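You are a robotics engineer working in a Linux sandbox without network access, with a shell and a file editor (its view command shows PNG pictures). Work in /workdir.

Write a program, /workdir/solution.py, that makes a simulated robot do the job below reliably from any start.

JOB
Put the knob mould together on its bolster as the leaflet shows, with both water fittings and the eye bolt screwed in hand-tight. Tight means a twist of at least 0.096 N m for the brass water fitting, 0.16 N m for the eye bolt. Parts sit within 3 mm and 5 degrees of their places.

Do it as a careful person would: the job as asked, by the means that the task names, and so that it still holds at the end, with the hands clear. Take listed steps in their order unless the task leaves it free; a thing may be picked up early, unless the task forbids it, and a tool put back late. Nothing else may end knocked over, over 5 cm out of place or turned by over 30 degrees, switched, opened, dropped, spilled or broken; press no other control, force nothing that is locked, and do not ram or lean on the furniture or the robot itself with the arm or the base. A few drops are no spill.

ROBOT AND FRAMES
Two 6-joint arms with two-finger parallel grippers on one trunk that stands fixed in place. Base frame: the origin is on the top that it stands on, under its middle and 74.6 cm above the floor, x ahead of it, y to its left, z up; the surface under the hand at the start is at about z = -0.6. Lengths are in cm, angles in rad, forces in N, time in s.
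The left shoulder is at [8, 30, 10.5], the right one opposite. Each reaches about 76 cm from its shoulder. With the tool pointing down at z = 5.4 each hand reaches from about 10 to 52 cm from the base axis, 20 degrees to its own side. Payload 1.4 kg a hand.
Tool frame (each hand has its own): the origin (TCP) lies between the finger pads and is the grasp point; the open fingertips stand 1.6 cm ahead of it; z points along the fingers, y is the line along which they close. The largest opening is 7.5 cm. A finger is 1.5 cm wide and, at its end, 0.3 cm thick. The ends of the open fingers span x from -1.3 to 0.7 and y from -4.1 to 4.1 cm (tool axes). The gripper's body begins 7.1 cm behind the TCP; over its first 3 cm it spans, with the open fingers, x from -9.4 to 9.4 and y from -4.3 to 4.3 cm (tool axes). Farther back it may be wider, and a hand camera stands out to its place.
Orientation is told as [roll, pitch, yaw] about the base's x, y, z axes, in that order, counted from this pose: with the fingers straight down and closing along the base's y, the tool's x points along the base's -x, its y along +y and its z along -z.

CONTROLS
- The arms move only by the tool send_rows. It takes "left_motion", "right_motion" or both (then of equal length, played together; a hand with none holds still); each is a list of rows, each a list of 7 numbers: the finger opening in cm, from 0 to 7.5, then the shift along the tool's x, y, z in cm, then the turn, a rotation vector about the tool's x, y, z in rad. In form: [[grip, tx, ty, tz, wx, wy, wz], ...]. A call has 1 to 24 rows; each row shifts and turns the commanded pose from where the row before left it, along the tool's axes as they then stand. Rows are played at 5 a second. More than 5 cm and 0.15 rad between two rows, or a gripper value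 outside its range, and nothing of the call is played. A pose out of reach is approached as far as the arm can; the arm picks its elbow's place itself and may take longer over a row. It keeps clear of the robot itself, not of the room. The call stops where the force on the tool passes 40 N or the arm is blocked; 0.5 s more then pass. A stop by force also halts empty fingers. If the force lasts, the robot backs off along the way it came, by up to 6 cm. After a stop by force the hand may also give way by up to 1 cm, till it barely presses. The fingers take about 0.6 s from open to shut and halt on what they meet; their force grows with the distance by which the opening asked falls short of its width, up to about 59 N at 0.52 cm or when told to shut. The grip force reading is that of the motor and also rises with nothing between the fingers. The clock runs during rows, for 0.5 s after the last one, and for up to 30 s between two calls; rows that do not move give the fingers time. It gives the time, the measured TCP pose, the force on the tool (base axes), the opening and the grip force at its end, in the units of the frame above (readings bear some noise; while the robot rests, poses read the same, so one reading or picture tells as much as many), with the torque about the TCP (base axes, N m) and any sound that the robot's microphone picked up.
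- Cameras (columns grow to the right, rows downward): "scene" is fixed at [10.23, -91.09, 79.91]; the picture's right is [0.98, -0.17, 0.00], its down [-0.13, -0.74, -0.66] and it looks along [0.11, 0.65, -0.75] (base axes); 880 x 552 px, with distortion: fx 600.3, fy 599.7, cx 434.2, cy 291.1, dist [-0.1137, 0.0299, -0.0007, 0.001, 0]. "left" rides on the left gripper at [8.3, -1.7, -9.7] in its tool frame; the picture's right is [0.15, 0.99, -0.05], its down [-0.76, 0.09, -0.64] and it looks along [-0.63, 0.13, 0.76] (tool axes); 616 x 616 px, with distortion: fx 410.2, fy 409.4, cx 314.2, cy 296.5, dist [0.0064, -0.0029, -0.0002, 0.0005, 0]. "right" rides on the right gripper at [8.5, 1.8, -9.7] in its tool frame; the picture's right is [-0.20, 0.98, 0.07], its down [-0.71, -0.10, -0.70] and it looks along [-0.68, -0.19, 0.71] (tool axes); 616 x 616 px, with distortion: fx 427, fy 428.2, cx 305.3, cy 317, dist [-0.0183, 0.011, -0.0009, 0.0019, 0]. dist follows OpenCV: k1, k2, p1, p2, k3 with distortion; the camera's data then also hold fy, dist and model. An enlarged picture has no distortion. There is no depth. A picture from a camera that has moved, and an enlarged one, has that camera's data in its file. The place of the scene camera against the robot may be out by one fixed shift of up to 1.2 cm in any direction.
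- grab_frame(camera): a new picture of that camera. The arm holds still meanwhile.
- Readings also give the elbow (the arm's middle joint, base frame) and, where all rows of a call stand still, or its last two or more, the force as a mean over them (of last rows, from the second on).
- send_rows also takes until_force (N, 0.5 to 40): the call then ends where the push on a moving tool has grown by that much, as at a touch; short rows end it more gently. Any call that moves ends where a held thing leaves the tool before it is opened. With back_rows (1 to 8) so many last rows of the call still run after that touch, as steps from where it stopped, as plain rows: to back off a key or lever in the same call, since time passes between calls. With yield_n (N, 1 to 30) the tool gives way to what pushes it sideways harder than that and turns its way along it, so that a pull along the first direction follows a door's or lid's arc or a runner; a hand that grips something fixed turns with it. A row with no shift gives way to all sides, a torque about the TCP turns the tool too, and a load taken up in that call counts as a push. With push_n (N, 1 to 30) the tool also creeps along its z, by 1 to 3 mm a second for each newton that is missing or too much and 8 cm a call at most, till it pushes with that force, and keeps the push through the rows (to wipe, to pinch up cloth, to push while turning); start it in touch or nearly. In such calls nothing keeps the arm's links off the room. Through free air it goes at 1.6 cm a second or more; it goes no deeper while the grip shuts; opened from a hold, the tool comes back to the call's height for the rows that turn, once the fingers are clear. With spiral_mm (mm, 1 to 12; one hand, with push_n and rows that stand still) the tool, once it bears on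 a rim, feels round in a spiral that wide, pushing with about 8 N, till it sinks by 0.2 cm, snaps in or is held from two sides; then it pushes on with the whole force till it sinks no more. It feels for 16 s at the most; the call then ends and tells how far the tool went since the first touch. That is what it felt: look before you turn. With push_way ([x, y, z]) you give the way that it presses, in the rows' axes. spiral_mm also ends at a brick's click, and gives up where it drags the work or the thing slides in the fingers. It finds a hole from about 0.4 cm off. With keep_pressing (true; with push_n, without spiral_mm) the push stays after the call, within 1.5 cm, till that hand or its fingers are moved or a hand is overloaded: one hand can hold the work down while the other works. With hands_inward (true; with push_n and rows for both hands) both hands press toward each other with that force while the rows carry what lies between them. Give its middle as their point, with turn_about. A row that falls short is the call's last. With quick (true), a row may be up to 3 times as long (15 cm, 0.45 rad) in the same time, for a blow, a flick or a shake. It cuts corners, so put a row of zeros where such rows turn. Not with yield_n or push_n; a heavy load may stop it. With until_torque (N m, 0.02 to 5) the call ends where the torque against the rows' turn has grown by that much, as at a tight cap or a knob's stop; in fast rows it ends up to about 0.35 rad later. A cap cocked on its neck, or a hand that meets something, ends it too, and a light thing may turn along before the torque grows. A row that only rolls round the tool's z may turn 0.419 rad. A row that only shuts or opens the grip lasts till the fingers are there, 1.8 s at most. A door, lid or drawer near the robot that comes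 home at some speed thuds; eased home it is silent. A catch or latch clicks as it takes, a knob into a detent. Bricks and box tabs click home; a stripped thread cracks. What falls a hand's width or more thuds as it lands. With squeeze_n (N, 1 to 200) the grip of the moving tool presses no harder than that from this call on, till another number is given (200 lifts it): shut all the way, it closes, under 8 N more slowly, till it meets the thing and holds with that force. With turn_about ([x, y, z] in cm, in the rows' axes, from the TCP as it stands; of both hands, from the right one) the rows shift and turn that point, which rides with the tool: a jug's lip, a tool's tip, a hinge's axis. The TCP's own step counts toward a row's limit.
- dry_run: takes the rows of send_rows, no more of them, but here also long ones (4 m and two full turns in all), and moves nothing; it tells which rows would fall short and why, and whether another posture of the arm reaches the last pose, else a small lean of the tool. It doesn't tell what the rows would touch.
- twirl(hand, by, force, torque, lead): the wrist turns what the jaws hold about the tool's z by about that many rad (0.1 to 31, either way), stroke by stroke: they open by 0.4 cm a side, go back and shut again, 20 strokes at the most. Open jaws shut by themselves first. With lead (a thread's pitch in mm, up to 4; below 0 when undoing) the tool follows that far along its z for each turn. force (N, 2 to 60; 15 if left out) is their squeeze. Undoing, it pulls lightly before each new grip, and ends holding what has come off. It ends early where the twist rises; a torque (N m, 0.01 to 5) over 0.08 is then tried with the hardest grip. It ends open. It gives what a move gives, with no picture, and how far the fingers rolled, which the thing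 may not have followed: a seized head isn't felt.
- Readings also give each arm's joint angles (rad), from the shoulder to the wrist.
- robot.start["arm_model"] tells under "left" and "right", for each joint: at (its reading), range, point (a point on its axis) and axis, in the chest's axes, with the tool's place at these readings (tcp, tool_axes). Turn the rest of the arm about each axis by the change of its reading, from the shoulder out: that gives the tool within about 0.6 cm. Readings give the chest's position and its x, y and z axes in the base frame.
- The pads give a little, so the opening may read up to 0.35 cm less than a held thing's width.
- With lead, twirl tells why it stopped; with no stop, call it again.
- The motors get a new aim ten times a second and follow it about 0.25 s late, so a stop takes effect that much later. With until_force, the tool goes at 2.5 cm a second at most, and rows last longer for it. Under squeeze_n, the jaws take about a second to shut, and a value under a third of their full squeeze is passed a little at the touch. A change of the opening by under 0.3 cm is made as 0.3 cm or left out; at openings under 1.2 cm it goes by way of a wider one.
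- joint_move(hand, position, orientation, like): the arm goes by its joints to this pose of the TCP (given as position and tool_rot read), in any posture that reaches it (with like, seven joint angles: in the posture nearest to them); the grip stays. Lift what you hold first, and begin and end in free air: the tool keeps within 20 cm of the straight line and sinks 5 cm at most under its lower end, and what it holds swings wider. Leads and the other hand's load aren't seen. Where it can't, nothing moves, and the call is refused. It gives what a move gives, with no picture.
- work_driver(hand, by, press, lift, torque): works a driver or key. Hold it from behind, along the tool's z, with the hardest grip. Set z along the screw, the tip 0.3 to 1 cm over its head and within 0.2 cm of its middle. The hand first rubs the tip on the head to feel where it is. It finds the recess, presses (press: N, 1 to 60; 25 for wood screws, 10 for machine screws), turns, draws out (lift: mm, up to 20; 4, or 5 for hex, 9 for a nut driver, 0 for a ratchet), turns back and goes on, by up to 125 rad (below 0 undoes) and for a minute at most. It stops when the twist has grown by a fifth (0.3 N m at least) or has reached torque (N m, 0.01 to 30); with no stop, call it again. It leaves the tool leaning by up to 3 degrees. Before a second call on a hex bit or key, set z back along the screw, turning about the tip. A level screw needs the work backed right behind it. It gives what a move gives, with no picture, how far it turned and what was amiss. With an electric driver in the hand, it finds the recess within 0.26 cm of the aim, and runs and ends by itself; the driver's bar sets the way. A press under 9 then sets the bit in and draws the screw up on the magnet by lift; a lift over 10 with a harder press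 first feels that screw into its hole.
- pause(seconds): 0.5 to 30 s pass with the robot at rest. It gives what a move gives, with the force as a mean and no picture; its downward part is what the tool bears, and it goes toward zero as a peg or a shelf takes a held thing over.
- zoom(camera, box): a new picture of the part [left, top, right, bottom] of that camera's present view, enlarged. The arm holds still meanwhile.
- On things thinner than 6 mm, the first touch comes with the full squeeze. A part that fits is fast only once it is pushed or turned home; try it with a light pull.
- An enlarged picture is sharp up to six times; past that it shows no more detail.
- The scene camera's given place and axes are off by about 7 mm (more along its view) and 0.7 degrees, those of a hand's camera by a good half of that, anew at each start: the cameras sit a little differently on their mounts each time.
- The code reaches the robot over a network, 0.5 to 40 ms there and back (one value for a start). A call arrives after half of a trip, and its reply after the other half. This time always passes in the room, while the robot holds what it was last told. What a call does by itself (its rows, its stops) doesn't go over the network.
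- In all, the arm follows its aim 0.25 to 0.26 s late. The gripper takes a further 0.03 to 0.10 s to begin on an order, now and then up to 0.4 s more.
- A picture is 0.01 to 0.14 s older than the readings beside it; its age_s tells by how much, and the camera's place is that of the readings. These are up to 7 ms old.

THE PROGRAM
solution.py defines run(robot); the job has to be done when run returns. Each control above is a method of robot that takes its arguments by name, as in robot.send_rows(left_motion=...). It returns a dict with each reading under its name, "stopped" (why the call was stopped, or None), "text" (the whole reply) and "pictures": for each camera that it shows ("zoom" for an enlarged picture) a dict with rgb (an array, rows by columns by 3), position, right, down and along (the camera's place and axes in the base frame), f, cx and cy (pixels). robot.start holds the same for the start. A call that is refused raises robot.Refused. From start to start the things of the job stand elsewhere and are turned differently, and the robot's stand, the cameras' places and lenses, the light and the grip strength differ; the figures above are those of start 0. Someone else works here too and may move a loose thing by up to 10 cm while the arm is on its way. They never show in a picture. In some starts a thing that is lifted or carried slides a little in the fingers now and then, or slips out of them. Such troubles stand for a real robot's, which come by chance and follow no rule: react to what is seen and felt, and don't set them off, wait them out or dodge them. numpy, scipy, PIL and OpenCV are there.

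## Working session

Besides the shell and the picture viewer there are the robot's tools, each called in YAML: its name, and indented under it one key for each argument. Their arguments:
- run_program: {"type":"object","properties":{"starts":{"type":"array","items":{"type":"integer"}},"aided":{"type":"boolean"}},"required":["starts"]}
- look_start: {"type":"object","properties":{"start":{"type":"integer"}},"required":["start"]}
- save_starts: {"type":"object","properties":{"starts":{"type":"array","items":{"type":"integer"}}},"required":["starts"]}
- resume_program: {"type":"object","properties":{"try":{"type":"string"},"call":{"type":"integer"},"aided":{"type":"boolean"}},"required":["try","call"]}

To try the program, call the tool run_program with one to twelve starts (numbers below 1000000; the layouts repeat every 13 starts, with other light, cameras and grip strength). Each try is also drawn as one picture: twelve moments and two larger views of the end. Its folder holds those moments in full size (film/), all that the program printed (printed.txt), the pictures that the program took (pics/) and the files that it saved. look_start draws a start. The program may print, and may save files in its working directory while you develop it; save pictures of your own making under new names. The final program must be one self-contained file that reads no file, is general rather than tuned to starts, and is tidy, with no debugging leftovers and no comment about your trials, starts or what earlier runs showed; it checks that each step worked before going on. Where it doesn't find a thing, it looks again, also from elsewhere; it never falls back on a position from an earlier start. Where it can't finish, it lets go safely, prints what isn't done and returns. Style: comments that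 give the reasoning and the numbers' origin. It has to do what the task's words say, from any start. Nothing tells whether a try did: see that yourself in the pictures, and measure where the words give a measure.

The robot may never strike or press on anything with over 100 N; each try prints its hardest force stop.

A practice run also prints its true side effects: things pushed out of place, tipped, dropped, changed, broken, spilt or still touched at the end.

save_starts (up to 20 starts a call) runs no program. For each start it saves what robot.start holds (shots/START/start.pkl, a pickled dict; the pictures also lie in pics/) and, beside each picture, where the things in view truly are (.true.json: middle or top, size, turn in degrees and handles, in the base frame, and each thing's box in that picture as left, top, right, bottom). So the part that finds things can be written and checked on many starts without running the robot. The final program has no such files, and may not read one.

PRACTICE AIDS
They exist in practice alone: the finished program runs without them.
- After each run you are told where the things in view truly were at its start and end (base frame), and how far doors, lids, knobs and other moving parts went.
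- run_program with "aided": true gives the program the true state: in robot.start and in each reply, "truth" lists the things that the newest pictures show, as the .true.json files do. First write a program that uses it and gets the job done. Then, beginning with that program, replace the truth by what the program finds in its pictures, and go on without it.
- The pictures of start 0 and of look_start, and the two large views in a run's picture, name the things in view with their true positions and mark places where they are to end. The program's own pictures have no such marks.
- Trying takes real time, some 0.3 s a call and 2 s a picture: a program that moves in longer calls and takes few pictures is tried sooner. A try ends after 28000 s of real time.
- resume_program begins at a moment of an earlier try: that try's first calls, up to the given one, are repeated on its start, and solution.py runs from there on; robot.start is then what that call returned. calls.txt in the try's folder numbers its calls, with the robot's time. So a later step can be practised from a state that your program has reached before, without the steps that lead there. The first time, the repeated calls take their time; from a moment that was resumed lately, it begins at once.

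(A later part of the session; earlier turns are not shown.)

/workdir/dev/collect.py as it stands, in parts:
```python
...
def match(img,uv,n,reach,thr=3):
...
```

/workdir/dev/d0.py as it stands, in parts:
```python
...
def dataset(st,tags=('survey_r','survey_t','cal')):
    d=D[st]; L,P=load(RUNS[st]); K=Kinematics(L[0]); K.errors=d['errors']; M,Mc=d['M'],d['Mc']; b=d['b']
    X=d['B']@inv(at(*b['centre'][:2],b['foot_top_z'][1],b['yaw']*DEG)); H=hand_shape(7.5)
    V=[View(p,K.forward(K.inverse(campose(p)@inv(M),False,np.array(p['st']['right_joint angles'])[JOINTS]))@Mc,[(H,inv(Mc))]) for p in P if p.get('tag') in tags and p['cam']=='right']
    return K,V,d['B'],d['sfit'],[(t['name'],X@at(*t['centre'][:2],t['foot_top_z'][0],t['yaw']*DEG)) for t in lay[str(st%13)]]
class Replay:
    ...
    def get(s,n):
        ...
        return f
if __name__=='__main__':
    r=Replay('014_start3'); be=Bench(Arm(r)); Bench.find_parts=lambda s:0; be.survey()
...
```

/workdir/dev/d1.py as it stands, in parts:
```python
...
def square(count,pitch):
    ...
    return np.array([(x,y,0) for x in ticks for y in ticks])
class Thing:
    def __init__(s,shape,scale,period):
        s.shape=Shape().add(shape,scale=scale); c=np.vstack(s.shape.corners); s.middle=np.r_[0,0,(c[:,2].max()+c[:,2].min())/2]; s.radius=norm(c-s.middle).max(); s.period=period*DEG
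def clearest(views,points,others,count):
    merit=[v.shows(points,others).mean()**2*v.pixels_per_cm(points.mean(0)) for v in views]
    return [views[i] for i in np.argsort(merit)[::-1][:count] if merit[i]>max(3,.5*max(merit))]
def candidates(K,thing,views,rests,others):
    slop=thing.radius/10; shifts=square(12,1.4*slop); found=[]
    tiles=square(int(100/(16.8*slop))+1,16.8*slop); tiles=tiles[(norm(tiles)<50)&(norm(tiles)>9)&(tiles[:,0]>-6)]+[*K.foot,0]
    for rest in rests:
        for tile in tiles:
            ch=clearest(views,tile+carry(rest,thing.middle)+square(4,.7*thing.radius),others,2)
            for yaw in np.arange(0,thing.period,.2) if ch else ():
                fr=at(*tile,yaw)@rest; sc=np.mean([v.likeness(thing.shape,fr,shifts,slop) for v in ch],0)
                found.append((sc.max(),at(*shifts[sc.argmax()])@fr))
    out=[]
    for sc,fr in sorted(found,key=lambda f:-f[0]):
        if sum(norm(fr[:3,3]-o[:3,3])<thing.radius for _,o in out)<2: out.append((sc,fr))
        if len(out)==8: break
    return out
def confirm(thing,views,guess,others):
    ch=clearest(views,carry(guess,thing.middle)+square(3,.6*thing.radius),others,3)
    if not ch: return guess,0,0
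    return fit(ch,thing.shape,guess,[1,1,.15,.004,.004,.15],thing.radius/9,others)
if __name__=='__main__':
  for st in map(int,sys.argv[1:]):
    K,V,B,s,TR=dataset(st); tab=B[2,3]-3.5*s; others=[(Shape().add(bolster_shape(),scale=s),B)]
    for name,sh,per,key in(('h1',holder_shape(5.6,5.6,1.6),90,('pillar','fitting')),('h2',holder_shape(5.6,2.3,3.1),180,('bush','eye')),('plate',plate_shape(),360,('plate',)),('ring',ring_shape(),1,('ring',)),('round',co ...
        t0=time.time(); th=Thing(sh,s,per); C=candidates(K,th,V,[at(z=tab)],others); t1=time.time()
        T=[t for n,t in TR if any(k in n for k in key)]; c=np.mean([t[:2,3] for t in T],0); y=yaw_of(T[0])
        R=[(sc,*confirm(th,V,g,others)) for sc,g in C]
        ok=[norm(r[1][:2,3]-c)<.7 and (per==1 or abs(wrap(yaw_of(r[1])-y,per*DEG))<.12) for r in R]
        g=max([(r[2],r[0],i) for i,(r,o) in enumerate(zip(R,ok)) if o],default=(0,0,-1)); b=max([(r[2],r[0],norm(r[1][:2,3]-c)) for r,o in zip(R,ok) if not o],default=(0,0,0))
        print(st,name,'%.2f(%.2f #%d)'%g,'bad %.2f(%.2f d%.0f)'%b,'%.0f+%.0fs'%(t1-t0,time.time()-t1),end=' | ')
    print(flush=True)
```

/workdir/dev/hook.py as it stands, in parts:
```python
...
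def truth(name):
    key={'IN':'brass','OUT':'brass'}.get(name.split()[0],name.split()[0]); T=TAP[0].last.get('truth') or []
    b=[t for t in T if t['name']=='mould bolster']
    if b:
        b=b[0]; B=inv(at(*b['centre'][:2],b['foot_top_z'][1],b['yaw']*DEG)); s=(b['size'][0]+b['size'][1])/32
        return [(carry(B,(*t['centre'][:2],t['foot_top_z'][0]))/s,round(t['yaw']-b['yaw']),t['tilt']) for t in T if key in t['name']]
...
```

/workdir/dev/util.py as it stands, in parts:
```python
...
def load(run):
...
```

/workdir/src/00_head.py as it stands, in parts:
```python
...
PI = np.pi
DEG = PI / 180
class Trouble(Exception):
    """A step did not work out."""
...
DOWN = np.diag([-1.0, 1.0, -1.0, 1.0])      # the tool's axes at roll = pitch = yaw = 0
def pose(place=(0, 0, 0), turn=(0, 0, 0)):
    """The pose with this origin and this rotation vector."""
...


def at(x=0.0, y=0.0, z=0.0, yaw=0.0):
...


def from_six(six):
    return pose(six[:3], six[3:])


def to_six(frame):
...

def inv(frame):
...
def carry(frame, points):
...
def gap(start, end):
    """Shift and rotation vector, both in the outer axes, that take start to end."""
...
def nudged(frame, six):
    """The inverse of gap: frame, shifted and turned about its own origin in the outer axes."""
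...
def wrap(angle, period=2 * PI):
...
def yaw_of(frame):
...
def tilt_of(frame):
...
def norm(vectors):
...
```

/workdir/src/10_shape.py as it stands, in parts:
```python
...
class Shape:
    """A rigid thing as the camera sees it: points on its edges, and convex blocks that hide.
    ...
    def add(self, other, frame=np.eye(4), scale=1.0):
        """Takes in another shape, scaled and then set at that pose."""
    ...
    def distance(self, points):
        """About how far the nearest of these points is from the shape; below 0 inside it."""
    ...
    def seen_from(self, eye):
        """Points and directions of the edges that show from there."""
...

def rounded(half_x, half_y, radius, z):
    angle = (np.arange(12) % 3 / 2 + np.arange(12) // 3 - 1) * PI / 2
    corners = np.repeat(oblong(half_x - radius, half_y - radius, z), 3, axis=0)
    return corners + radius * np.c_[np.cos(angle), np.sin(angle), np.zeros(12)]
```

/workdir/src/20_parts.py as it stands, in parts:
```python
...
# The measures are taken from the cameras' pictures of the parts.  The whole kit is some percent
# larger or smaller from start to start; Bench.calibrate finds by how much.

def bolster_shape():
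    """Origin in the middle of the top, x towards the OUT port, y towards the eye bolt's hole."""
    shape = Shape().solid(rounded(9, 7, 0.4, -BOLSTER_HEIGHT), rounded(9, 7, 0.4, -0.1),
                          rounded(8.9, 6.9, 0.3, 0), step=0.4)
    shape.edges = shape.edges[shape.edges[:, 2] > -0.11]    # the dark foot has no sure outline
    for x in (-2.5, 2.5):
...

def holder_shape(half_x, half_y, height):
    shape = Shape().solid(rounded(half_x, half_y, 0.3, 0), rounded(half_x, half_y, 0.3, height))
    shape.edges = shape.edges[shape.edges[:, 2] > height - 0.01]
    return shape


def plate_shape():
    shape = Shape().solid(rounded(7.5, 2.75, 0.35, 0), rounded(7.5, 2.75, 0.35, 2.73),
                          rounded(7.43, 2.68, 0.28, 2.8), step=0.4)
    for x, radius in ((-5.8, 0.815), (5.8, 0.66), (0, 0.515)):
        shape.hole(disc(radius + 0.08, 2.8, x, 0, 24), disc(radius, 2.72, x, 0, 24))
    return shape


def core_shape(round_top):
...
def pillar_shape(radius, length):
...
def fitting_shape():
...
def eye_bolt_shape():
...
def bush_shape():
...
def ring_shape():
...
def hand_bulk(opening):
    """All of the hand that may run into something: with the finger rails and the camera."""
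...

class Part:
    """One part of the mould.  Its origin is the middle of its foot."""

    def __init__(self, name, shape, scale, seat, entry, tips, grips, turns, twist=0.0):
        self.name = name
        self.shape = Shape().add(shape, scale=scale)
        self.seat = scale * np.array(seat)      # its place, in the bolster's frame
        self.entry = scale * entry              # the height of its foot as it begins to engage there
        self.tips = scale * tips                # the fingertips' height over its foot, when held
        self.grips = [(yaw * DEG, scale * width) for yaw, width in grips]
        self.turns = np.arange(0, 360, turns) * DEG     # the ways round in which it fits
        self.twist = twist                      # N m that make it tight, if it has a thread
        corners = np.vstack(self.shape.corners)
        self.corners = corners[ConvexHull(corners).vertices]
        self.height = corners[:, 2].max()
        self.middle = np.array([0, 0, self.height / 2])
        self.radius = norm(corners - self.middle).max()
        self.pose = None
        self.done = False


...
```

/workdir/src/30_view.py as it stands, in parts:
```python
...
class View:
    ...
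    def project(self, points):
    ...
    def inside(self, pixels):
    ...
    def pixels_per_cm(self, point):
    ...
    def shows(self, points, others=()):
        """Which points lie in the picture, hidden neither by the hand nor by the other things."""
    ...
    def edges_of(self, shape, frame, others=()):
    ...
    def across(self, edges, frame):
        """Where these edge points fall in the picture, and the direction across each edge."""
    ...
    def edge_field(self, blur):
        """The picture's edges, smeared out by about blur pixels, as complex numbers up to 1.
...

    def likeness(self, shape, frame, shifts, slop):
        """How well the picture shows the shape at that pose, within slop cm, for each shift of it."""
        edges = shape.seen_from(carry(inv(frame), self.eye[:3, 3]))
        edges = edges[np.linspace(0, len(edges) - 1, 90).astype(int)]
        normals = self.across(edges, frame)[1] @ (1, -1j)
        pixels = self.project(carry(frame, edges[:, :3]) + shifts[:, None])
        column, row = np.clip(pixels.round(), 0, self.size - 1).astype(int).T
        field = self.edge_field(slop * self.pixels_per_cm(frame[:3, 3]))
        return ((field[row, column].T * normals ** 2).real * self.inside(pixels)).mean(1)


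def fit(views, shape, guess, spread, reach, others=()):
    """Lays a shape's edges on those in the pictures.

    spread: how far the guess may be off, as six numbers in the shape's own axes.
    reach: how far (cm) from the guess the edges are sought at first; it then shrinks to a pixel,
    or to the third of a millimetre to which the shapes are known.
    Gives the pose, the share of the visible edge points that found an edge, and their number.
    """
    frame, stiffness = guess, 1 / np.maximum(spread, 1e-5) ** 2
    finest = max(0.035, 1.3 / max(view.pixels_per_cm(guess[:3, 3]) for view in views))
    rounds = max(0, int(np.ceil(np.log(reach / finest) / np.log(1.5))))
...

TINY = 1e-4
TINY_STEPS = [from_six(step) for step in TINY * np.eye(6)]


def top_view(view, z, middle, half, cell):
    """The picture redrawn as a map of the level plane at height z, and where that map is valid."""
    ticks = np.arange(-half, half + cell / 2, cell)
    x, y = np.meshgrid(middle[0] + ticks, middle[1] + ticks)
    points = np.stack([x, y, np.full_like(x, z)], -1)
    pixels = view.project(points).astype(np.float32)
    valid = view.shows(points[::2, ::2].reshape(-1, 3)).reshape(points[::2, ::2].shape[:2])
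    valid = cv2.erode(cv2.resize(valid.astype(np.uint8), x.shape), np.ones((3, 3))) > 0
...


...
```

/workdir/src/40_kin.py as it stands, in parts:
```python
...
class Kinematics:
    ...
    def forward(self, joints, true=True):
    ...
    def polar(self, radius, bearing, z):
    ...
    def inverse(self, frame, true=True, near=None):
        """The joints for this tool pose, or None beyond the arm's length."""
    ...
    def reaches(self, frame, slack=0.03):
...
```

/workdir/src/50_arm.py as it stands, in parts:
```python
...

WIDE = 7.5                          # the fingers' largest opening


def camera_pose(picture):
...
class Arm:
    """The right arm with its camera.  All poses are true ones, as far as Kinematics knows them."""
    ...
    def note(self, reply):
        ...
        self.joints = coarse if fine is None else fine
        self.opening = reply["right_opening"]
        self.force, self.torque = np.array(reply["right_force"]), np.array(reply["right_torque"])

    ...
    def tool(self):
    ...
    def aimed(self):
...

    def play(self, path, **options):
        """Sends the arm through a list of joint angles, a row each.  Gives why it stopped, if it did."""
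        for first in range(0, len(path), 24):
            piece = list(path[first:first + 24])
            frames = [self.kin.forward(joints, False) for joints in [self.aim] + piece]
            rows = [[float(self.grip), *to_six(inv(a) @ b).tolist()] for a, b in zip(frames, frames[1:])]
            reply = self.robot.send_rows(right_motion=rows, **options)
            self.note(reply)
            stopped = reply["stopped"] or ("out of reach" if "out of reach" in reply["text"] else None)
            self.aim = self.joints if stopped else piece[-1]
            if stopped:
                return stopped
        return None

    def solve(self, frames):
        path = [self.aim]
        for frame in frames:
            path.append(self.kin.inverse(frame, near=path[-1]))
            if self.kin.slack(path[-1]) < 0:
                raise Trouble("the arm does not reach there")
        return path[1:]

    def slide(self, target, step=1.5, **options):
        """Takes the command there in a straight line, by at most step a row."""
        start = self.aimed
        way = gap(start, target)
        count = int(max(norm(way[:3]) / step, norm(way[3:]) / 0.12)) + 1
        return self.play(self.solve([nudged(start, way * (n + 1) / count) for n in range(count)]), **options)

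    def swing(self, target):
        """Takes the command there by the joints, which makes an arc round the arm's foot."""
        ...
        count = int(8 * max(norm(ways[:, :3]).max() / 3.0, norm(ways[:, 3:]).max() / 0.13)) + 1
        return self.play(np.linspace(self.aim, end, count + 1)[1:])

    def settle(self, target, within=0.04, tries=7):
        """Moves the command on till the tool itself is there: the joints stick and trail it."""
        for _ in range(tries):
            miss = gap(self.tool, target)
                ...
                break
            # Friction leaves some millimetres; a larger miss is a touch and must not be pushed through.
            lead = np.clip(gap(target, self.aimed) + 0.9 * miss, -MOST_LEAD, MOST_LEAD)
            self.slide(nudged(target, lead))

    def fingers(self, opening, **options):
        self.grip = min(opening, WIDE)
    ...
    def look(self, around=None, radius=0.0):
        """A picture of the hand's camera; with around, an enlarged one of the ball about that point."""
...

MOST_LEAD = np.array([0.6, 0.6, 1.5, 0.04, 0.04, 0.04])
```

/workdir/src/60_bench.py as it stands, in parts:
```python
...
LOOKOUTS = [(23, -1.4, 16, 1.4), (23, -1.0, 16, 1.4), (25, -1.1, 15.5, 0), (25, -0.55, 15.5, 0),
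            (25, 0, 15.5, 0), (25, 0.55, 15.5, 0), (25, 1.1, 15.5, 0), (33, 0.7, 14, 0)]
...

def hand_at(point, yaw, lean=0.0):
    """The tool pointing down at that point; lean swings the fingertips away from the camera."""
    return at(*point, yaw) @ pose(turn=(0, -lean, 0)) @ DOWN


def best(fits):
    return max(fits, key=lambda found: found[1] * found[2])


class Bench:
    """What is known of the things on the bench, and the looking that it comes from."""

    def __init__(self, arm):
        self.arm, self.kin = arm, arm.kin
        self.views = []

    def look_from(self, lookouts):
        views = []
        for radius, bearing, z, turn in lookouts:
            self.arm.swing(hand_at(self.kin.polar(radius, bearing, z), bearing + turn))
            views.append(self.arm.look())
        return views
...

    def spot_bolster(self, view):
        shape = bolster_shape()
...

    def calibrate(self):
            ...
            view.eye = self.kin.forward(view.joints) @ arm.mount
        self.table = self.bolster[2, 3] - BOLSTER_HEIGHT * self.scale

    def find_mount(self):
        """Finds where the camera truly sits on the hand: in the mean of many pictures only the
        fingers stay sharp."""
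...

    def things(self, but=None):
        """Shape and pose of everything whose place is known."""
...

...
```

View /workdir/v/a.png

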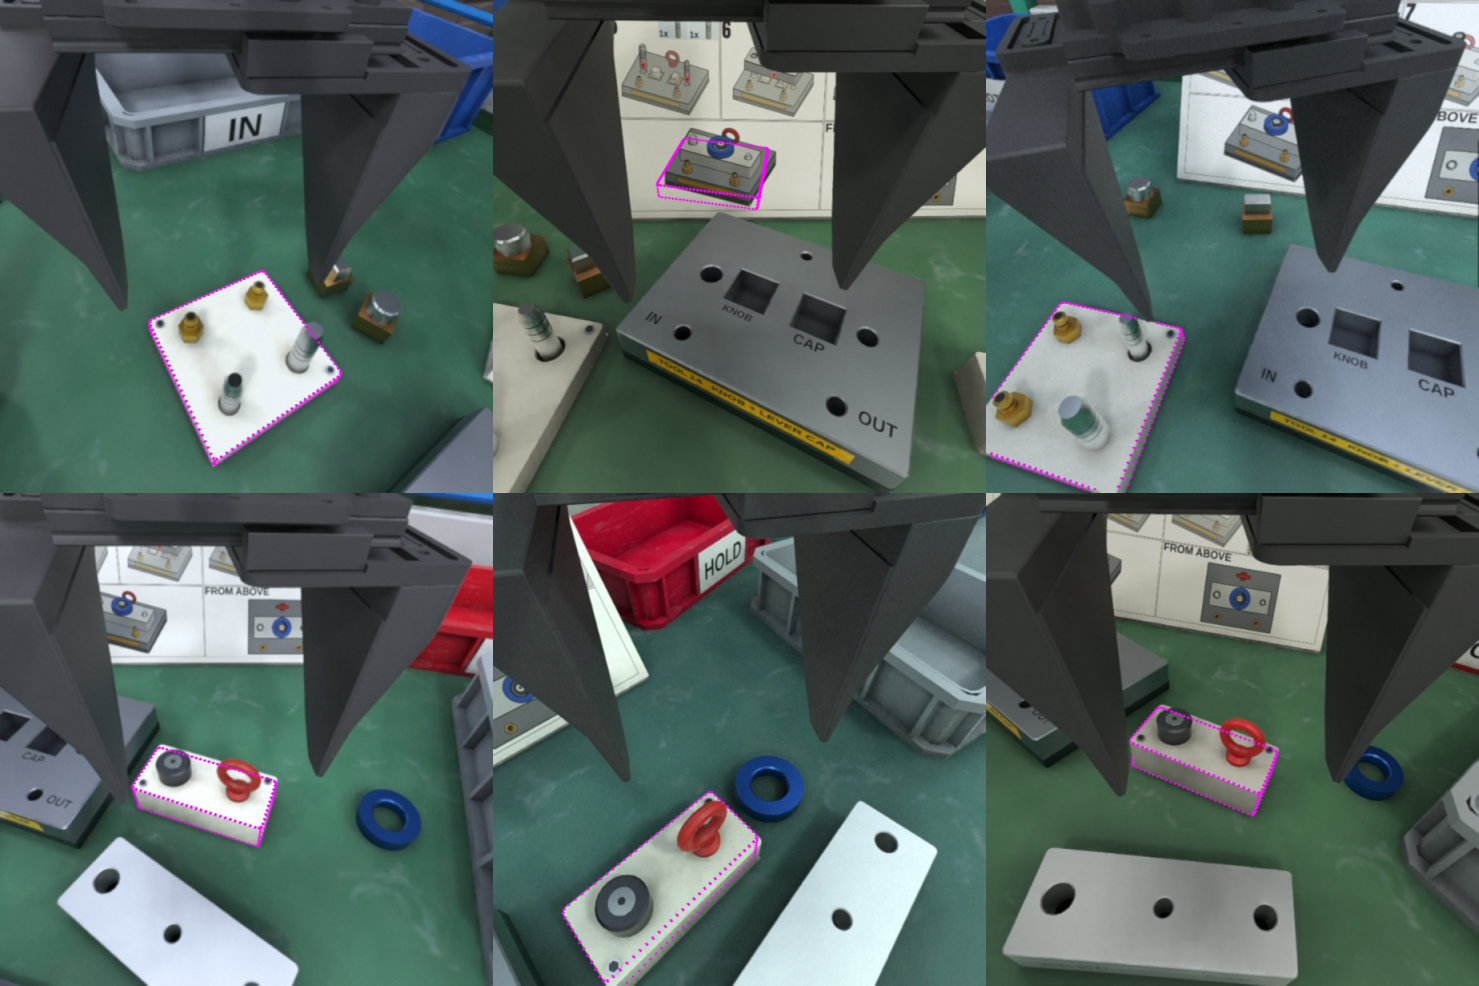

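```bash
cd /workdir; cp -r src src_old; python - <<'E'
p='src/00_head.py'; s=open(p).read()
s=s.replace('''def from_six''','''def raised(frame, height):
    return at(z=height) @ frame


def from_six''')
s+='''def square(count, pitch):
    """A level grid of count by count points about the origin."""
    ticks = (np.arange(count) - (count - 1) / 2) * pitch
    return np.array([(x, y, 0) for x in ticks for y in ticks])


'''
open(p,'w').write(s)
p='src/10_shape.py'; s=open(p).read().replace('\n\n\n\ndef rounded','\n\n\ndef rounded'); open(p,'w').write(s)
p='src/20_parts.py'; s=open(p).read()
s=s.replace('''by how much.

def bolster''','''by how much.

BOLSTER_HEIGHT = 3.5
TIP = 1.457                         # the fingertips stand this far ahead of the TCP


def bolster''')
a=s.index('def holder_shape'); b=s.index('def plate_shape')
s=s[:a]+'''def holder_shape(half_x, half_y, height):
    return Shape().solid(rounded(half_x, half_y, 0.3, 0), rounded(half_x, half_y, 0.3, height))


'''+s[b:]
s=s[:s.index('class Part:')]+'''class Thing:
    """Something that is sought on the bench.  It looks the same every period degrees."""

    def __init__(self, name, shape, scale, period):
        self.name = name
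        self.shape = Shape().add(shape, scale=scale)
        self.period = period * DEG
        corners = np.vstack(self.shape.corners)
        self.corners = corners[ConvexHull(corners).vertices]
        self.height = corners[:, 2].max()
        self.middle = np.array([0, 0, (self.height + corners[:, 2].min()) / 2])
        self.radius = norm(corners - self.middle).max()
        self.girth = norm(corners[:, :2]).max()
        self.twin = None            # another thing that it could be taken for
        self.pose = None


class Holder(Thing):
    def __init__(self, name, scale, size, period, slots, parts):
        super().__init__(name, holder_shape(*size), scale, period)
        self.slots = scale * np.array(slots)
        self.parts = parts          # those that stand in it, in any order


class Part(Thing):
    """One part of the mould.  Its origin is the middle of its foot."""

    def __init__(self, name, shape, scale, period, seat, tips, grips,
                 entry=0.0, bite=0.5, push=0.6, twist=0.0, stands=0.0):
        super().__init__(name, shape, scale, period)
        self.seat = scale * np.array(seat)      # its place, in the bolster's frame
        self.tips = scale * tips                # the fingertips' height over its foot, when held
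        self.grips = [(yaw * DEG, scale * width) for yaw, width in grips]
        self.depth = scale * (entry - seat[2])  # how far above its seat it meets the mould
        self.bite = bite                        # sunk in by so much, it stays there by itself
        self.push = push                        # how far the command may lead it to get it started
        self.twist = twist                      # N m that make it tight, if it has a thread
        self.stands = scale * stands            # its foot's height over the table, in its holder
        self.turns = np.arange(0, 360, ROUND if twist else period) * DEG    # the ways round that fit
        self.done = False


ROUND = 20                          # the steps, in degrees, in which round things are turned


def every(step, width, first=0):
    """Grips all round a part: their yaw in its frame, and the width that the fingers meet."""
    return [(yaw, width) for yaw in range(first, 360, step)]


def make_kit(scale):
    """The parts in the order of the leaflet's steps 2 to 8 (step 1 is the bolster), and the holders."""
    fittings = [Part(f"{port} water fitting", fitting_shape(), scale, 60, (x, -5.2, -0.85), 1.2, every(60, 1.7),
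                     bite=0.17, twist=0.096, stands=0.7) for port, x in (("IN", -5), ("OUT", 5))]
    eye_bolt = Part("eye bolt", eye_bolt_shape(), scale, 180, (0, 5.2, -1.25), 2.2, every(180, 0.8),
                    bite=0.17, twist=0.16, stands=1.85)
    cores = [Part("round core", core_shape(True), scale, 90, (-2.5, 0, -2.2), 2.65, every(30, 2.5, 15)),
             Part("oblong core", core_shape(False), scale, 180, (2.5, 0, -2.2), 2.65,
                  every(180, 2.6) + every(180, 1.5, 90))]
    pillars = [Part(f"{kind} pillar", pillar_shape(radius, length), scale, ROUND, (x, 0, -2.15), 2.8,
                    every(ROUND, 2 * radius), stands=0.3)
               for kind, radius, length, x in (("thick", 0.8, 6.4, -5.8), ("thin", 0.65, 5.7, 5.8))]
    plate = Part("cavity plate", plate_shape(), scale, 360, (0, 0, 0), 1.0, every(180, 5.5), entry=4.25, bite=1.3)
    bush = Part("sprue bush", bush_shape(), scale, ROUND, (0, 0, 0.1), 3.15, every(ROUND, 2.8),
                entry=2.8, push=2.5, stands=0.4)        # a press fit from the hole's mouth on
    ring = Part("locating ring", ring_shape(), scale, ROUND, (0, 0, 2.8), 0.4, every(ROUND, 5.2), entry=4.4)
    for first, second in (cores, pillars):
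        first.twin, second.twin = second, first
    holders = [Holder("square holder", scale, (5.5, 5.5, 1.6), 90, square(2, 6), pillars + fittings),
               Holder("long holder", scale, (5.5, 2.3, 3.1), 180, [(-2.8, 0, 0), (2.8, 0, 0)], [bush, eye_bolt])]
    return fittings + [eye_bolt] + cores + pillars + [plate, bush, ring], holders


'''
open(p,'w').write(s)

p='src/30_view.py'; s=open(p).read()
a=s.index('    def likeness'); b=s.index('def fit(views')
s=s[:a]+'''    def likeness(self, edges, frame, shifts, slop):
        """How well the picture shows these edges, within slop cm, for each shift of their pose."""
        edges = edges[::len(edges) // 100 + 1]
        normals = self.across(edges, frame)[1] @ (1, -1j)
        pixels = self.project(carry(frame, edges[:, :3]) + shifts[:, None])
        column, row = np.clip(pixels.round(), 0, self.size - 1).astype(int).T
        field = self.edge_field(slop * self.pixels_per_cm(frame[:3, 3]))
        return ((field[row, column].T * normals ** 2).real * self.inside(pixels)).sum(1) / max(len(edges), 1)

    def on_mat(self, points):
        """Which points show the green of the bench's mat, under any of the cameras' colour casts."""
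        column, row = np.clip(self.project(points).round(), 0, self.size - 1).astype(int).T
        red, green, blue = self.image[row, column].T
        return (green > 1.2 * red) & (green > 0.95 * blue)


'''+s[b:]
s=s.replace('''def top_view''','''def best(fits):
    """The fit that explains the most edges."""
    return max(fits, key=lambda found: found[1] * np.sqrt(found[2]))


def track(view, shape, guess, shifts, spread, others=()):
    """As fit, for a shape that may also stand at any of these shifts from the guess."""
    scores = view.likeness(view.edges_of(shape, guess, others), guess, shifts, 0.1)
    starts = [np.zeros(3)]
    for _ in range(3):
        scores[norm(shifts - starts[-1]) < 0.25] = -1
        starts.append(shifts[scores.argmax()])
    return best(fit([view], shape, at(*start) @ guess, spread, 0.25, others) for start in starts)


def top_view''')
s=s.replace('''

def fit(views''','''

TINY = 1e-4
TINY_STEPS = [from_six(step) for step in TINY * np.eye(6)]


def fit(views''').replace('''count


TINY = 1e-4
TINY_STEPS = [from_six(step) for step in TINY * np.eye(6)]
''','count\n')
open(p,'w').write(s)

p='src/50_arm.py'; s=open(p).read()
s=s.lstrip('\n').replace('''largest opening
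''','''largest opening
MOST_LEAD = np.array([0.8, 0.8, 1.2, 0.04, 0.04, 0.04])     # friction and load hold the tool back by less
''').replace('\n\nMOST_LEAD = np.array([0.6, 0.6, 1.5, 0.04, 0.04, 0.04])\n','\n\n')
s=s.replace('''self.opening = reply["right_opening"]''','''self.opening, self.squeeze = reply["right_opening"], reply["right_gripper_force"]''')
a=s.index('    def play'); b=s.index('    def solve')
s=s[:a]+'''    def play(self, path, **options):
        """Sends the arm through a list of joint angles, a row each.  Tells whether a torque ended it."""
        for first in range(0, len(path), 24):
            piece = list(path[first:first + 24])
            frames = [self.kin.forward(joints, False) for joints in [self.aim] + piece]
            rows = [[float(self.grip), *to_six(inv(a) @ b).tolist()] for a, b in zip(frames, frames[1:])]
            reply = self.robot.send_rows(right_motion=rows, **options)
            self.note(reply)
            stopped = reply["stopped"] or ("out of reach" if "out of reach" in reply["text"] else None)
            self.aim = self.joints if stopped else piece[-1]        # a stop resets the command
            if stopped and "torque" not in stopped:
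                raise Trouble(stopped)
            if stopped:
                return True
        return False

    def wait(self, seconds):
        self.note(self.robot.pause(seconds=seconds))

    def within_reach(self, frame):
        """That pose, leant outward as far as the wrist needs to get there."""
        bearing = self.kin.bearing(frame[:3, 3])
        for lean in np.arange(0, 1.0, 0.05):
            leant = nudged(frame, np.r_[0, 0, 0, lean * np.sin(bearing), -lean * np.cos(bearing), 0])
            if self.kin.reaches(leant, 0.01):
                return leant
        raise Trouble("the arm does not reach there")

'''+s[b:]
s=s.replace('step=1.5, **options):','step=1.5):').replace('''        return self.play(self.solve([nudged(start, way * (n + 1) / count) for n in range(count)]), **options)
''','''        self.play(self.solve([nudged(start, way * (n + 1) / count) for n in range(count)]))

    def rise(self, height, step=0.7):
        self.slide(self.within_reach(raised(self.aimed, height)), step)

    def roll(self, angle, **options):
        """Turns the last joint alone, clockwise as seen from above."""
        end = self.aim + (0, 0, 0, 0, 0, angle)
        return self.play(np.linspace(self.aim, end, int(abs(angle) / 0.12) + 2)[1:], **options)
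''').replace('return self.play(np.linspace(self.aim, end, count + 1)[1:])','self.play(np.linspace(self.aim, end, count + 1)[1:])')
s=s.replace('''            # Friction leaves some millimetres; a larger miss is a touch and must not be pushed through.
''','').replace('''            self.slide(nudged(target, lead))
''','''            self.slide(nudged(target, lead))
        return norm(gap(self.tool, target)[:3]) < 0.35
''').replace('''the joints stick and trail it."""''','''the joints stick and trail it.
        Tells whether it got there; else something is in its way."""''')
open(p,'w').write(s)

p='src/60_bench.py'; s=open(p).read().lstrip('\n')
a=s.index('def best'); b=s.index('    def spot_bolster')
s=s[:a]+'''def guesses_near(thing, guess):
    """The ways round in which a nearly symmetric thing could be taken to stand like that."""
    turns = [0] if thing.period < 80 * DEG else np.arange(0, thing.period - 0.01, max(thing.period / 2, PI / 2))
    return [guess @ at(yaw=turn) for turn in turns]


class Bench:
    """What is known of the things on the bench, and the looking that it comes from."""

    def __init__(self, arm):
        self.arm, self.kin = arm, arm.kin
        self.views, self.holders = [], []
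        self.parts = make_kit(1.0)[0]
        self.cells = square(MAP, 1.0) + (*self.kin.foot, 0)     # a map of the table about the arm
        self.mat = np.zeros(MAP * MAP, bool)                    # where the bare mat was seen
        self.strangers = np.zeros((0, 3))                       # points on what else stands there

    # ---- gauging the arm

    def look_from(self, lookouts):
        views = []
        for radius, bearing, z, turn in lookouts:
            self.arm.swing(self.arm.within_reach(hand_at(self.kin.polar(radius, bearing, z), bearing + turn)))
            views.append(self.arm.look())
        return views

    def survey(self):
        bearing = self.kin.bearing(self.arm.tool[:3, 3])
        self.arm.swing(hand_at(self.kin.polar(25, bearing, 15), bearing))
        self.views = self.look_from(LOOKOUTS)
        self.calibrate()
        self.parts, self.holders = make_kit(self.scale)
        self.cells[:, 2] = self.table
        self.find_parts()

'''+s[b:]
s=s[:s.index('    def things')]
s=s.replace('''        self.table = self.bolster[2, 3] - BOLSTER_HEIGHT * self.scale
''','''        self.table = self.bolster[2, 3] - BOLSTER_HEIGHT * self.scale
        self.mould = Thing("bolster", bolster_shape(), self.scale, 360)      # its shape grows with each part
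        self.mould.pose = self.bolster
''')
s=s.replace('''

def hand_at''','''
MAP = 121                           # cells along a side of the table's map, 1 cm each
SURE = 0.3                          # a thing that is there shows 0.4 to 0.8 of its edges; chance gives 0.2


def hand_at''')
s+='''    # ---- what stands where

    def things(self, but=None):
        """Everything whose place is known; mounted parts count as the mould."""
        loose = [part for part in self.parts if not part.done]
        return [thing for thing in [self.mould] + self.holders + loose if thing.pose is not None and thing is not but]

    def screens(self, but=None):
        """What may hide a thing, set a little low so that it does not hide what stands on it."""
        return [(thing.shape, raised(thing.pose, -0.12)) for thing in self.things(but)]

    def obstacles(self, but=None):
        return np.vstack([carry(thing.pose, thing.shape.edges[::2, :3]) for thing in self.things(but)] + [self.strangers])

    def chart(self, views):
        """Brings the map up to date.  What covers the mat and is not known, as the crates and the
        leaflet, is taken to be 8 cm high and to overhang by 1 cm, as the near crates do."""
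        seen, bare = np.zeros((2, MAP * MAP), bool)
        for view in views:
            shown = view.shows(self.cells, self.screens()) & (norm(self.cells - view.eye[:3, 3]) < 50)
            seen |= shown
            bare |= shown & view.on_mat(self.cells)
        self.mat = np.where(seen, bare, self.mat)
        self.covered = np.where(seen, ~bare, self.covered)
        solid = cv2.erode(self.covered.reshape(MAP, MAP).astype(np.uint8), np.ones((3, 3)))     # not the mat's stains
        rim = self.cells[(cv2.dilate(solid, np.ones((5, 5))) > solid).ravel()]
        self.strangers = np.vstack([rim + (0, 0, z) for z in (2, 5, 8)])

    def clearest(self, views, thing, frame, count):
        """The few views that show the most of a thing that stands there."""
        points, screens = carry(frame, thing.middle) + square(4, 0.6 * thing.radius), self.screens(thing)
        merit = [view.shows(points, screens).mean() ** 2 * view.pixels_per_cm(frame[:3, 3]) for view in views]
        return [views[i] for i in np.argsort(merit)[::-1][:count] if merit[i] > max(2, 0.5 * max(merit))]

    def scan(self, thing, views):
        """The likeliest poses of a thing on the mat, within the arm's reach."""
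        slop = thing.radius / 10
        shifts, side = square(12, 1.4 * slop), 12 * 1.4 * slop
        tiles = square(int(110 / side) + 1, side)
        tiles = tiles[norm(tiles) < 54] + (*self.kin.foot, self.table)
        rest, bare, found = at(z=-thing.corners[:, 2].min()), self.cells[self.mat], []
        for tile in tiles:
            # The parts' pictures on the leaflet have no mat around them.
            if (norm(bare - tile) < side + 1).sum() < 0.3 * (side + 1) ** 2:
                continue
            chosen = self.clearest(views, thing, at(*tile) @ rest, 2)
            for yaw in np.arange(0, thing.period - 0.15, 0.2) if chosen else ():
                frame = at(*tile, yaw) @ rest
                scores = np.mean([view.likeness(thing.shape.seen_from(carry(inv(frame), view.eye[:3, 3])),
                                                frame, shifts, slop) for view in chosen], axis=0)
                found.append((scores.max(), at(*shifts[scores.argmax()]) @ frame))
        poses = []
        for _, frame in sorted(found, key=lambda match: -match[0])[:150]:
            if sum(norm(frame[:3, 3] - other[:3, 3]) < thing.radius for other in poses) < 2 and self.vacant(thing, frame):
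                poses.append(frame)
        return poses[:10]

    def vacant(self, thing, frame):
        middle = carry(frame, [thing.middle])
        return all(other.shape.distance(carry(inv(other.pose), middle)) > 0.3 for other in self.things(thing))

    def recognise(self, thing, views, guess):
        """The pose near a guess at which these views show the thing, and how plainly."""
        chosen, screens = self.clearest(views, thing, guess, 3), self.screens(thing)

        def judge(what):
            tries = [[fit([view], what.shape, start, [0.6, 0.6, 0.3, 0.005, 0.005, 0.15], what.radius / 9, screens)
                      for view in chosen] for start in guesses_near(what, guess)]
            return max(((fits[0][0], np.mean([found[1] for found in fits])) for fits in tries), key=lambda one: one[1])

        if not chosen:
            return guess, 0.0
        frame, share = judge(thing)
        return frame, 0.0 if thing.twin and judge(thing.twin)[1] > share else share

    def search(self, thing, views, guesses=None):
        """Seeks a thing in these views.  Tells whether it was found."""
        guesses = guesses or self.scan(thing, views)
        frame, share = max((self.recognise(thing, views, guess) for guess in guesses),
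                           key=lambda found: found[1], default=(None, 0))
        thing.pose = at(*frame[:3, 3], yaw_of(frame)) if share > 0.8 * SURE else None
        return thing.pose is not None

    def slots(self, part):
        """The poses in which a part may stand in its holder."""
        taken = np.array([other.pose[:2, 3] for other in self.things(part)])
        poses = [holder.pose @ at(*slot[:2], part.stands) for holder in self.holders
                 if part in holder.parts and holder.pose is not None for slot in holder.slots]
        return [frame for frame in poses if norm(taken - frame[:2, 3]).min() > 1.5]

    def find_parts(self):
        """The large things first, as a corner of one may pass for a small one."""
        self.chart(self.views)
        loose = [part for part in self.parts if not part.stands]
        for thing in sorted(self.holders + loose, key=lambda one: -one.radius):
            if not self.search(thing, self.views):
                self.locate(thing)
        for holder in self.holders:
            for part in holder.parts:
                if not self.search(part, self.views, self.slots(part)):
                    self.locate(part)
        self.covered[:] = False
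        self.chart(self.views)

    def locate(self, thing):
        """Looks for a thing anew: first about where it last was, then all over the bench."""
        rounds = [LOOKOUTS, [(radius + 4, bearing + 0.25, z - 2, turn) for radius, bearing, z, turn in LOOKOUTS]]
        if thing.pose is not None:
            radius = np.clip(norm(thing.pose[:2, 3] - self.kin.foot) - 4, 18, 34)
            bearing = self.kin.bearing(thing.pose[:3, 3])
            rounds.insert(0, [(radius, bearing + aside, 14, 0) for aside in (-0.25, 0, 0.25)])
        self.arm.rise(max(0, self.table + 12 - self.arm.aimed[2, 3]), 1.5)
        for lookouts in rounds:
            views = self.look_from(lookouts)
            if self.search(thing, views, self.slots(thing) + self.scan(thing, views)):
                self.chart(views)
                return
        raise Trouble(f"the {thing.name} was not found")

    # ---- looking closely

    def refind(self, part):
        """Looks closely at a part that stands about where it was.  Tells whether it is there."""
        view, screens = self.arm.look(carry(part.pose, part.middle), part.radius + 1.5), self.screens(part)
        spread = [0.5, 0.5, 0.3, 0.006, 0.006, 0.1]
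        frame, share, _ = best(track(view, part.shape, guess, square(15, 0.14), spread, screens)
                               for guess in guesses_near(part, part.pose))
        rival = part.twin and best(fit([view], part.twin.shape, guess, [0.1] * 3 + spread[3:], 0.2, screens)
                                   for guess in guesses_near(part.twin, frame))[1]
        if share < max(SURE, rival or 0):
            return False
        part.pose = at(*frame[:3, 3], yaw_of(frame))
        return True

    def refind_mould(self):
        """Measures the mould from where the hand is, so that the arm's last errors cancel."""
        frame, share, _ = track(self.arm.look(), self.mould.shape, self.mould.pose, square(9, 0.2),
                                [0.3, 0.3, 0.3, 0.01, 0.01, 0.02], self.screens(self.mould))
        if share < 0.8 * SURE:
            raise Trouble("the bolster is not where it was")
        self.mould.pose = frame

    def proud(self, part):
        """How far a part is above its seat; endless if it is not over it."""
        miss = (inv(self.mould.pose) @ part.pose)[:3, 3] - part.seat
        return miss[2] if norm(miss[:2]) < 1 else np.inf

    def started(self, part):
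        return self.proud(part) < part.depth - part.bite

    def gauge_in_seat(self, part):
        """Measures how deep and which way round a part stands in its seat.  Tells whether it is there."""
        was = inv(self.mould.pose) @ part.pose
        self.refind_mould()
        guess = self.mould.pose @ at(*part.seat[:2], was[2, 3], yaw_of(was))
        view = self.arm.look(carry(guess, part.middle), part.radius + 1.5)
        shifts = np.arange(-part.depth, part.depth, 0.1)[:, None] * (0, 0, 1)
        turns = (0, -0.3, 0.3) if part.twist else (0,)      # the fingers may have slipped round it
        frame, share, _ = best(track(view, part.shape, guess @ at(yaw=turn), shifts,
                                     [0.02, 0.02, 0.3, 0.004, 0.004, 0.2], self.screens(part)) for turn in turns)
        if share > SURE:
            part.pose = frame
        return share > SURE

    def take_in(self, part):
        """Counts a seated part to the mould."""
        seated = inv(self.mould.pose) @ part.pose
        self.mould.shape.add(part.shape, at(*part.seat, yaw_of(seated)))
        part.done = True


'''
s=s.replace('''        self.strangers = np.zeros((0, 3))                       # points on what else stands there
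''','''        self.covered = np.zeros(MAP * MAP, bool)                # where something unknown was seen
        self.strangers = np.zeros((0, 3))                       # points on those unknown things
''')
open(p,'w').write(s)
E
cat > src/70_job.py <<'E'
# --------------------------------------------------------------------------------------- job
# The arm is a spring: upright, it presses with 6 to 9 N for each cm by which the command leads
# the tool.  Sideways it is six times softer, so the chamfers guide a part the last millimetre.

# Where to try a hole next, from where the camera sees it.  The chamfers catch 0.17 cm or more.
PECKS = [(0, 0), (0, 0), (0, 0.15), (0, -0.15), (0.15, 0), (-0.15, 0)]

FULL = 200                          # a squeeze_n that leaves the gripper its whole force


class Job:
    def __init__(self, robot):
        self.arm = Arm(robot)
        self.kin = self.arm.kin
        self.bench = Bench(self.arm)
        self.load = None            # the part in the fingers
        self.held = None            # its pose in the tool's frame

    # ---- getting about

    def travel(self, target):
        """Up, over everything that stands on the way, and down to the target."""
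        arm, kin = self.arm, self.kin
        ends = [arm.aimed, target]
        radii = [norm(end[:2, 3] - kin.foot) for end in ends]
        bearings = [kin.bearing(end[:3, 3]) for end in ends]
        # The leaflet and the crates stand farther out than 32 cm.
        inner = np.minimum(radii, 32) if abs(bearings[0] - bearings[1]) > 0.1 else radii
        corners = [(radii[0], bearings[0]), (inner[0], bearings[0]), (inner[1], bearings[1]), (radii[1], bearings[1])]
        route = np.array([kin.polar(*spot, 0)[:2] for a, b in zip(corners, corners[1:]) for spot in np.linspace(a, b, 25)])
        lowest = np.array([[0.7, 0, TIP], [-0.6, 0, TIP]])
        if self.load:
            lowest = np.vstack([lowest, carry(self.held, self.load.corners)])
        hang = max((-lowest @ end[2, :3]).max() for end in ends)
        points = self.bench.obstacles(self.load)
        aside = norm(points[:, None, :2] - route).min(1) - max(4.5, norm(lowest[:, :2]).max()) - 1
        # Beside the route things may stand higher, as the hand widens upward at 45 degrees for 6 cm.
        tops = (points[:, 2] - np.clip(aside, 0, 6))[aside < 10]
        level = tops.max(initial=self.bench.table + 4.5) + 1.2 + hang
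        stops = []
        for (radius, bearing), end in zip(corners, np.repeat(ends, 2, axis=0)):
            end[:3, 3] = kin.polar(radius, bearing, max(level, end[2, 3]))
            stops.append(arm.within_reach(end))
        stops.append(arm.within_reach(target))
        for stop, move in zip(stops, (arm.slide, arm.swing, arm.swing, arm.swing, arm.slide)):
            if norm(gap(arm.aimed, stop)) > 0.01:
                move(stop)

    def cost(self, frame, opening, obstacles):
        """How awkward it is to have the hand there: for the wrist's turn, and for want of room."""
        joints = self.kin.inverse(frame)
        if self.kin.slack(joints) < 0.05 or not self.kin.reaches(raised(frame, 2.5)):
            return np.inf
        near = (obstacles[:, 2] > frame[2, 3] - TIP) & (norm(obstacles - frame[:3, 3]) < 20)
        room = hand_bulk(opening).distance(carry(inv(frame), obstacles[near]))
        return 0.3 * joints[5] ** 2 + 3 * max(0, 1.5 - room) ** 2

    def seat_for(self, part, held, width):
        """The cost and the pose on the bolster of the best way round to put in a part held so."""
        obstacles = self.bench.obstacles(part)
        seats = [at(*part.seat, turn) for turn in part.turns]
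        costs = [self.cost(self.bench.mould.pose @ seat @ inv(held), width + 0.8, obstacles) for seat in seats]
        return min(costs), seats[np.argmin(costs)]

    def grasp_for(self, part, failed):
        """The best pose of the tool in the part's frame, and the width that the fingers meet.
        It keeps away from the grasps that have failed."""
        obstacles, choices = self.bench.obstacles(part), []
        for yaw, width in part.grips:
            for lean in np.arange(0, 0.61, 0.1):
                grasp = hand_at((0, 0, part.tips + 0.67 * np.sin(lean)), yaw, lean) @ at(z=-TIP)
                cost = self.cost(part.pose @ grasp, width + 1.6, obstacles) + (20 if part.twist else 5) * lean
                cost += sum(5 * max(0, 1 - norm(gap(grasp, other)[3:])) for other in failed)
                choices.append((cost, grasp, width))
        least, choice = np.inf, None
        for cost, grasp, width in sorted(choices, key=lambda one: one[0]):
            if cost < least and not self.bench.started(part):
                cost += min(self.seat_for(part, inv(grasp), width)[0], 100)
            if cost < least:
                least, choice = cost, (grasp, width)
        if choice is None:
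            raise Trouble("it is out of reach")
        return choice

    # ---- picking up

    def take(self, part, failed):
        """Goes to a part, with two more looks on the way down, and grips it."""
        arm, bench = self.arm, self.bench
        for _ in range(4):
            grasp, width = self.grasp_for(part, failed)
            over = part.height - part.tips + 0.6
            arm.grip = WIDE
            self.travel(raised(part.pose @ grasp, over + 2))
            if bench.refind(part):
                arm.grip = min(width + 1.6, WIDE)
                arm.slide(arm.within_reach(raised(part.pose @ grasp, over)), 0.7)
                arm.settle(arm.aimed, 0.25, 2)
                if bench.refind(part):
                    break
            arm.grip = WIDE
            bench.locate(part)
        else:
            raise Trouble("it is not where it was seen")
        arm.slide(raised(part.pose @ grasp, 0.2), 0.6)
        if not (arm.settle(part.pose @ grasp, 0.07) and self.grip(part, width, FULL)):
            failed.append(grasp)
            raise Trouble("the fingers did not get hold of it")

    def grip(self, part, width, squeeze):
        """Shuts the fingers.  Tells whether they met the width that they should."""
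        arm = self.arm
        self.held = inv(arm.tool) @ part.pose
        self.held[1, 3] = 0         # shutting draws it to the middle
        arm.fingers(0, squeeze_n=squeeze)
        if abs(arm.opening + 0.08 - width) < 0.25:      # the pads give a little
            self.load = part
        return self.load is part

    def lift(self, part, tries):
        """Lifts the load clear of its holder.  A pillar may sit very tight there, and then gives
        way only to a steady pull, by about 2 mm a minute."""
        arm = self.arm
        clear = arm.tool[2, 3] + 2.8
        # The pads slip at two thirds of their squeeze, and the robot stops at 40 N.
        most = min(0.52 * arm.squeeze, 30) * 0.85 ** tries
        for _ in range(250):
            left, spare = clear - arm.tool[2, 3], most + arm.force[2]
            if left < 0:
                return
            if spare > 3 and gap(arm.tool, arm.aimed)[2] < 5.5:
                arm.rise(min(spare / 9, max(left + 0.6, 1)), 0.6)
            else:
                arm.wait(8)
        raise Trouble("it does not come free")

    def regard(self):
        """Measures how the load sits in the fingers, in which it may have slid."""
        arm, part = self.arm, self.load
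        view = arm.look(carry(arm.tool @ self.held, part.middle), part.radius + 1.2)
        shifts = square(17, 0.14)[:, [0, 2, 1]] @ arm.tool[:3, :3].T
        for tilts in ((0,), (0, -0.15, 0.15, -0.3, 0.3)):
            frame, share, _ = best(track(view, part.shape, arm.tool @ pose(turn=(0, tilt, 0)) @ self.held, shifts,
                                         [0.2, 0.2, 0.2, 0.04, 0.04, 0.05]) for tilt in tilts)
            if share > 1.5 * SURE:
                break
        if share < SURE:
            raise Trouble("it is not seen in the fingers")
        self.held = inv(arm.tool) @ frame
        self.follow()

    def follow(self):
        if self.arm.opening < 0.3:
            raise Trouble("it slipped out of the fingers")
        self.load.pose = self.arm.tool @ self.held

    # ---- putting in

    def lower(self, target, most):
        """Lowers the load upright towards that pose, till the command leads it by most() cm."""
        arm = self.arm
        slack = gap(arm.aimed, arm.tool)[2]         # what its weight and the friction take
        for _ in range(50):
            self.follow()
            level = raised(target, self.load.pose[2, 3] - target[2, 3]) @ inv(self.held)
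            lead = gap(level, arm.aimed)
            push = -lead[2] - min(slack, 0.2)
            if push > most() or arm.force[2] > 31:
                return
            step = 0.2 if most() < 1 else 0.4
            lead = np.clip(lead + 0.5 * gap(arm.tool, level), -MOST_LEAD, MOST_LEAD)
            lead[2] = gap(level, arm.aimed)[2] - step
            arm.slide(nudged(level, lead), 0.2)

    def start(self, part, seat):
        """Brings the load over its seat and lowers it till it has gone in a little."""
        arm, bench = self.arm, self.bench

        def goal(height, x=0.0, y=0.0):
            return bench.mould.pose @ at(x, y, part.depth + height) @ seat @ inv(self.held)

        self.travel(goal(1.5))
        for number, aside in enumerate(PECKS):
            self.regard()
            bench.refind_mould()
            arm.slide(goal(0.7), 0.5)
            arm.settle(goal(0.5), 0.1)
            self.regard()
            bench.refind_mould()
            arm.settle(goal(0.2, *aside), 0.05)
            most = part.push if part.twist else min(part.push + 0.6 * number, 4)
            self.lower(goal(0, *aside) @ self.held, lambda: most * (part.twist > 0 or not bench.started(part)))
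            if bench.started(part):
                return
            arm.slide(goal(0.9), 0.5)
        raise Trouble("it did not go in")

    def push_home(self, part):
        """Pushes with about 15 N at the bottom, and with up to 30 N where a tight fit holds it back."""
        bench = self.bench
        yaw = yaw_of(inv(bench.mould.pose) @ part.pose)
        yaw -= wrap(yaw, part.period) if part.period > 1 else 0
        self.lower(bench.mould.pose @ at(*part.seat, yaw), lambda: 2 if bench.proud(part) < 0.1 else 4.5)

    def screw(self, part):
        """Runs a started thread down by half turns of the wrist, with a light grip and push."""
        arm, bench = self.arm, self.bench
        width, low, high = part.grips[0][1], *(self.kin.limits[5] + (0.15, -0.15))
        for _ in range(24):         # the threads take up to 5 turns
            upright = tilt_of(arm.tool @ DOWN) < 0.06
            if upright and arm.roll(max(high - arm.aim[5], 0), until_torque=0.08, squeeze_n=15) and self.tighten(part):
                return
            self.release(2 * part.girth + 1.2)
            arm.roll(-part.period * np.floor((arm.aim[5] - low) / part.period))
            if not bench.gauge_in_seat(part):
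                raise Trouble("it left its thread")
            yaw = yaw_of(arm.tool) + wrap(yaw_of(part.pose) - yaw_of(arm.tool), part.period)
            if arm.joints[5] + yaw_of(arm.tool) - yaw < low - 0.08:
                yaw -= part.period
            target = hand_at(carry(part.pose, (0, 0, part.tips + TIP)), yaw)
            if abs(yaw - yaw_of(arm.tool)) > 0.05:
                arm.roll(yaw_of(arm.tool) - yaw)
            if not (arm.settle(target, 0.1, 4) and self.grip(part, width, 15)):
                raise Trouble("the fingers did not get hold of it again")
            arm.rise(-0.3)
        raise Trouble("it did not get tight")

    def tighten(self, part):
        """Turns on in small steps with the full grip.  Tells whether the thread got tight."""
        arm, readings = self.arm, []
        arm.fingers(0, squeeze_n=FULL)
        while arm.aim[5] < self.kin.limits[5, 1] - 0.06:
            arm.roll(0.035 if max(readings, default=0) < 2 * part.twist else 0.015)
            readings.append(arm.torque[2])
            # The reading holds up to 0.1 N m of the wrist's own friction, hence the wide margin.
            if len(readings) > 1 and min(readings[-2:]) > 1.7 * part.twist + 0.1:
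                return True
            if len(readings) > 3 and np.mean(readings[-3:]) < 0.07:
                break
        return False

    # ---- letting go

    def release(self, opening):
        """Takes the push off the load, which now stands by itself, and opens."""
        arm = self.arm
        self.follow()
        self.load = None
        arm.slide(arm.tool, 0.7)
        arm.fingers(opening)

    def let_go(self):
        arm, part = self.arm, self.load
        self.release(arm.opening + 0.9)
        arm.rise(part.height - part.tips + 1)
        arm.fingers(WIDE)

    def set_down(self):
        """Stands the load on a free spot of the mat, with its long side across the arm."""
        bench, part = self.bench, self.load
        taken = np.vstack([bench.obstacles(part), bench.cells[~bench.mat]])[:, :2]
        spots = [self.kin.polar(radius, bearing, bench.table) for radius in range(20, 38, 2)
                 for bearing in np.arange(-1.5, 1.5, 0.08)]
        spot = max(spots, key=lambda one: norm(taken - one[:2]).min())
        poses = [at(*spot, self.kin.bearing(spot) + turn) for turn in (PI / 2, -PI / 2)]
        target = max(poses, key=lambda one: self.kin.slack(self.kin.inverse(one @ inv(self.held))))
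        self.travel(raised(target, 1.5) @ inv(self.held))
        self.lower(target, lambda: 0.9)
        self.let_go()

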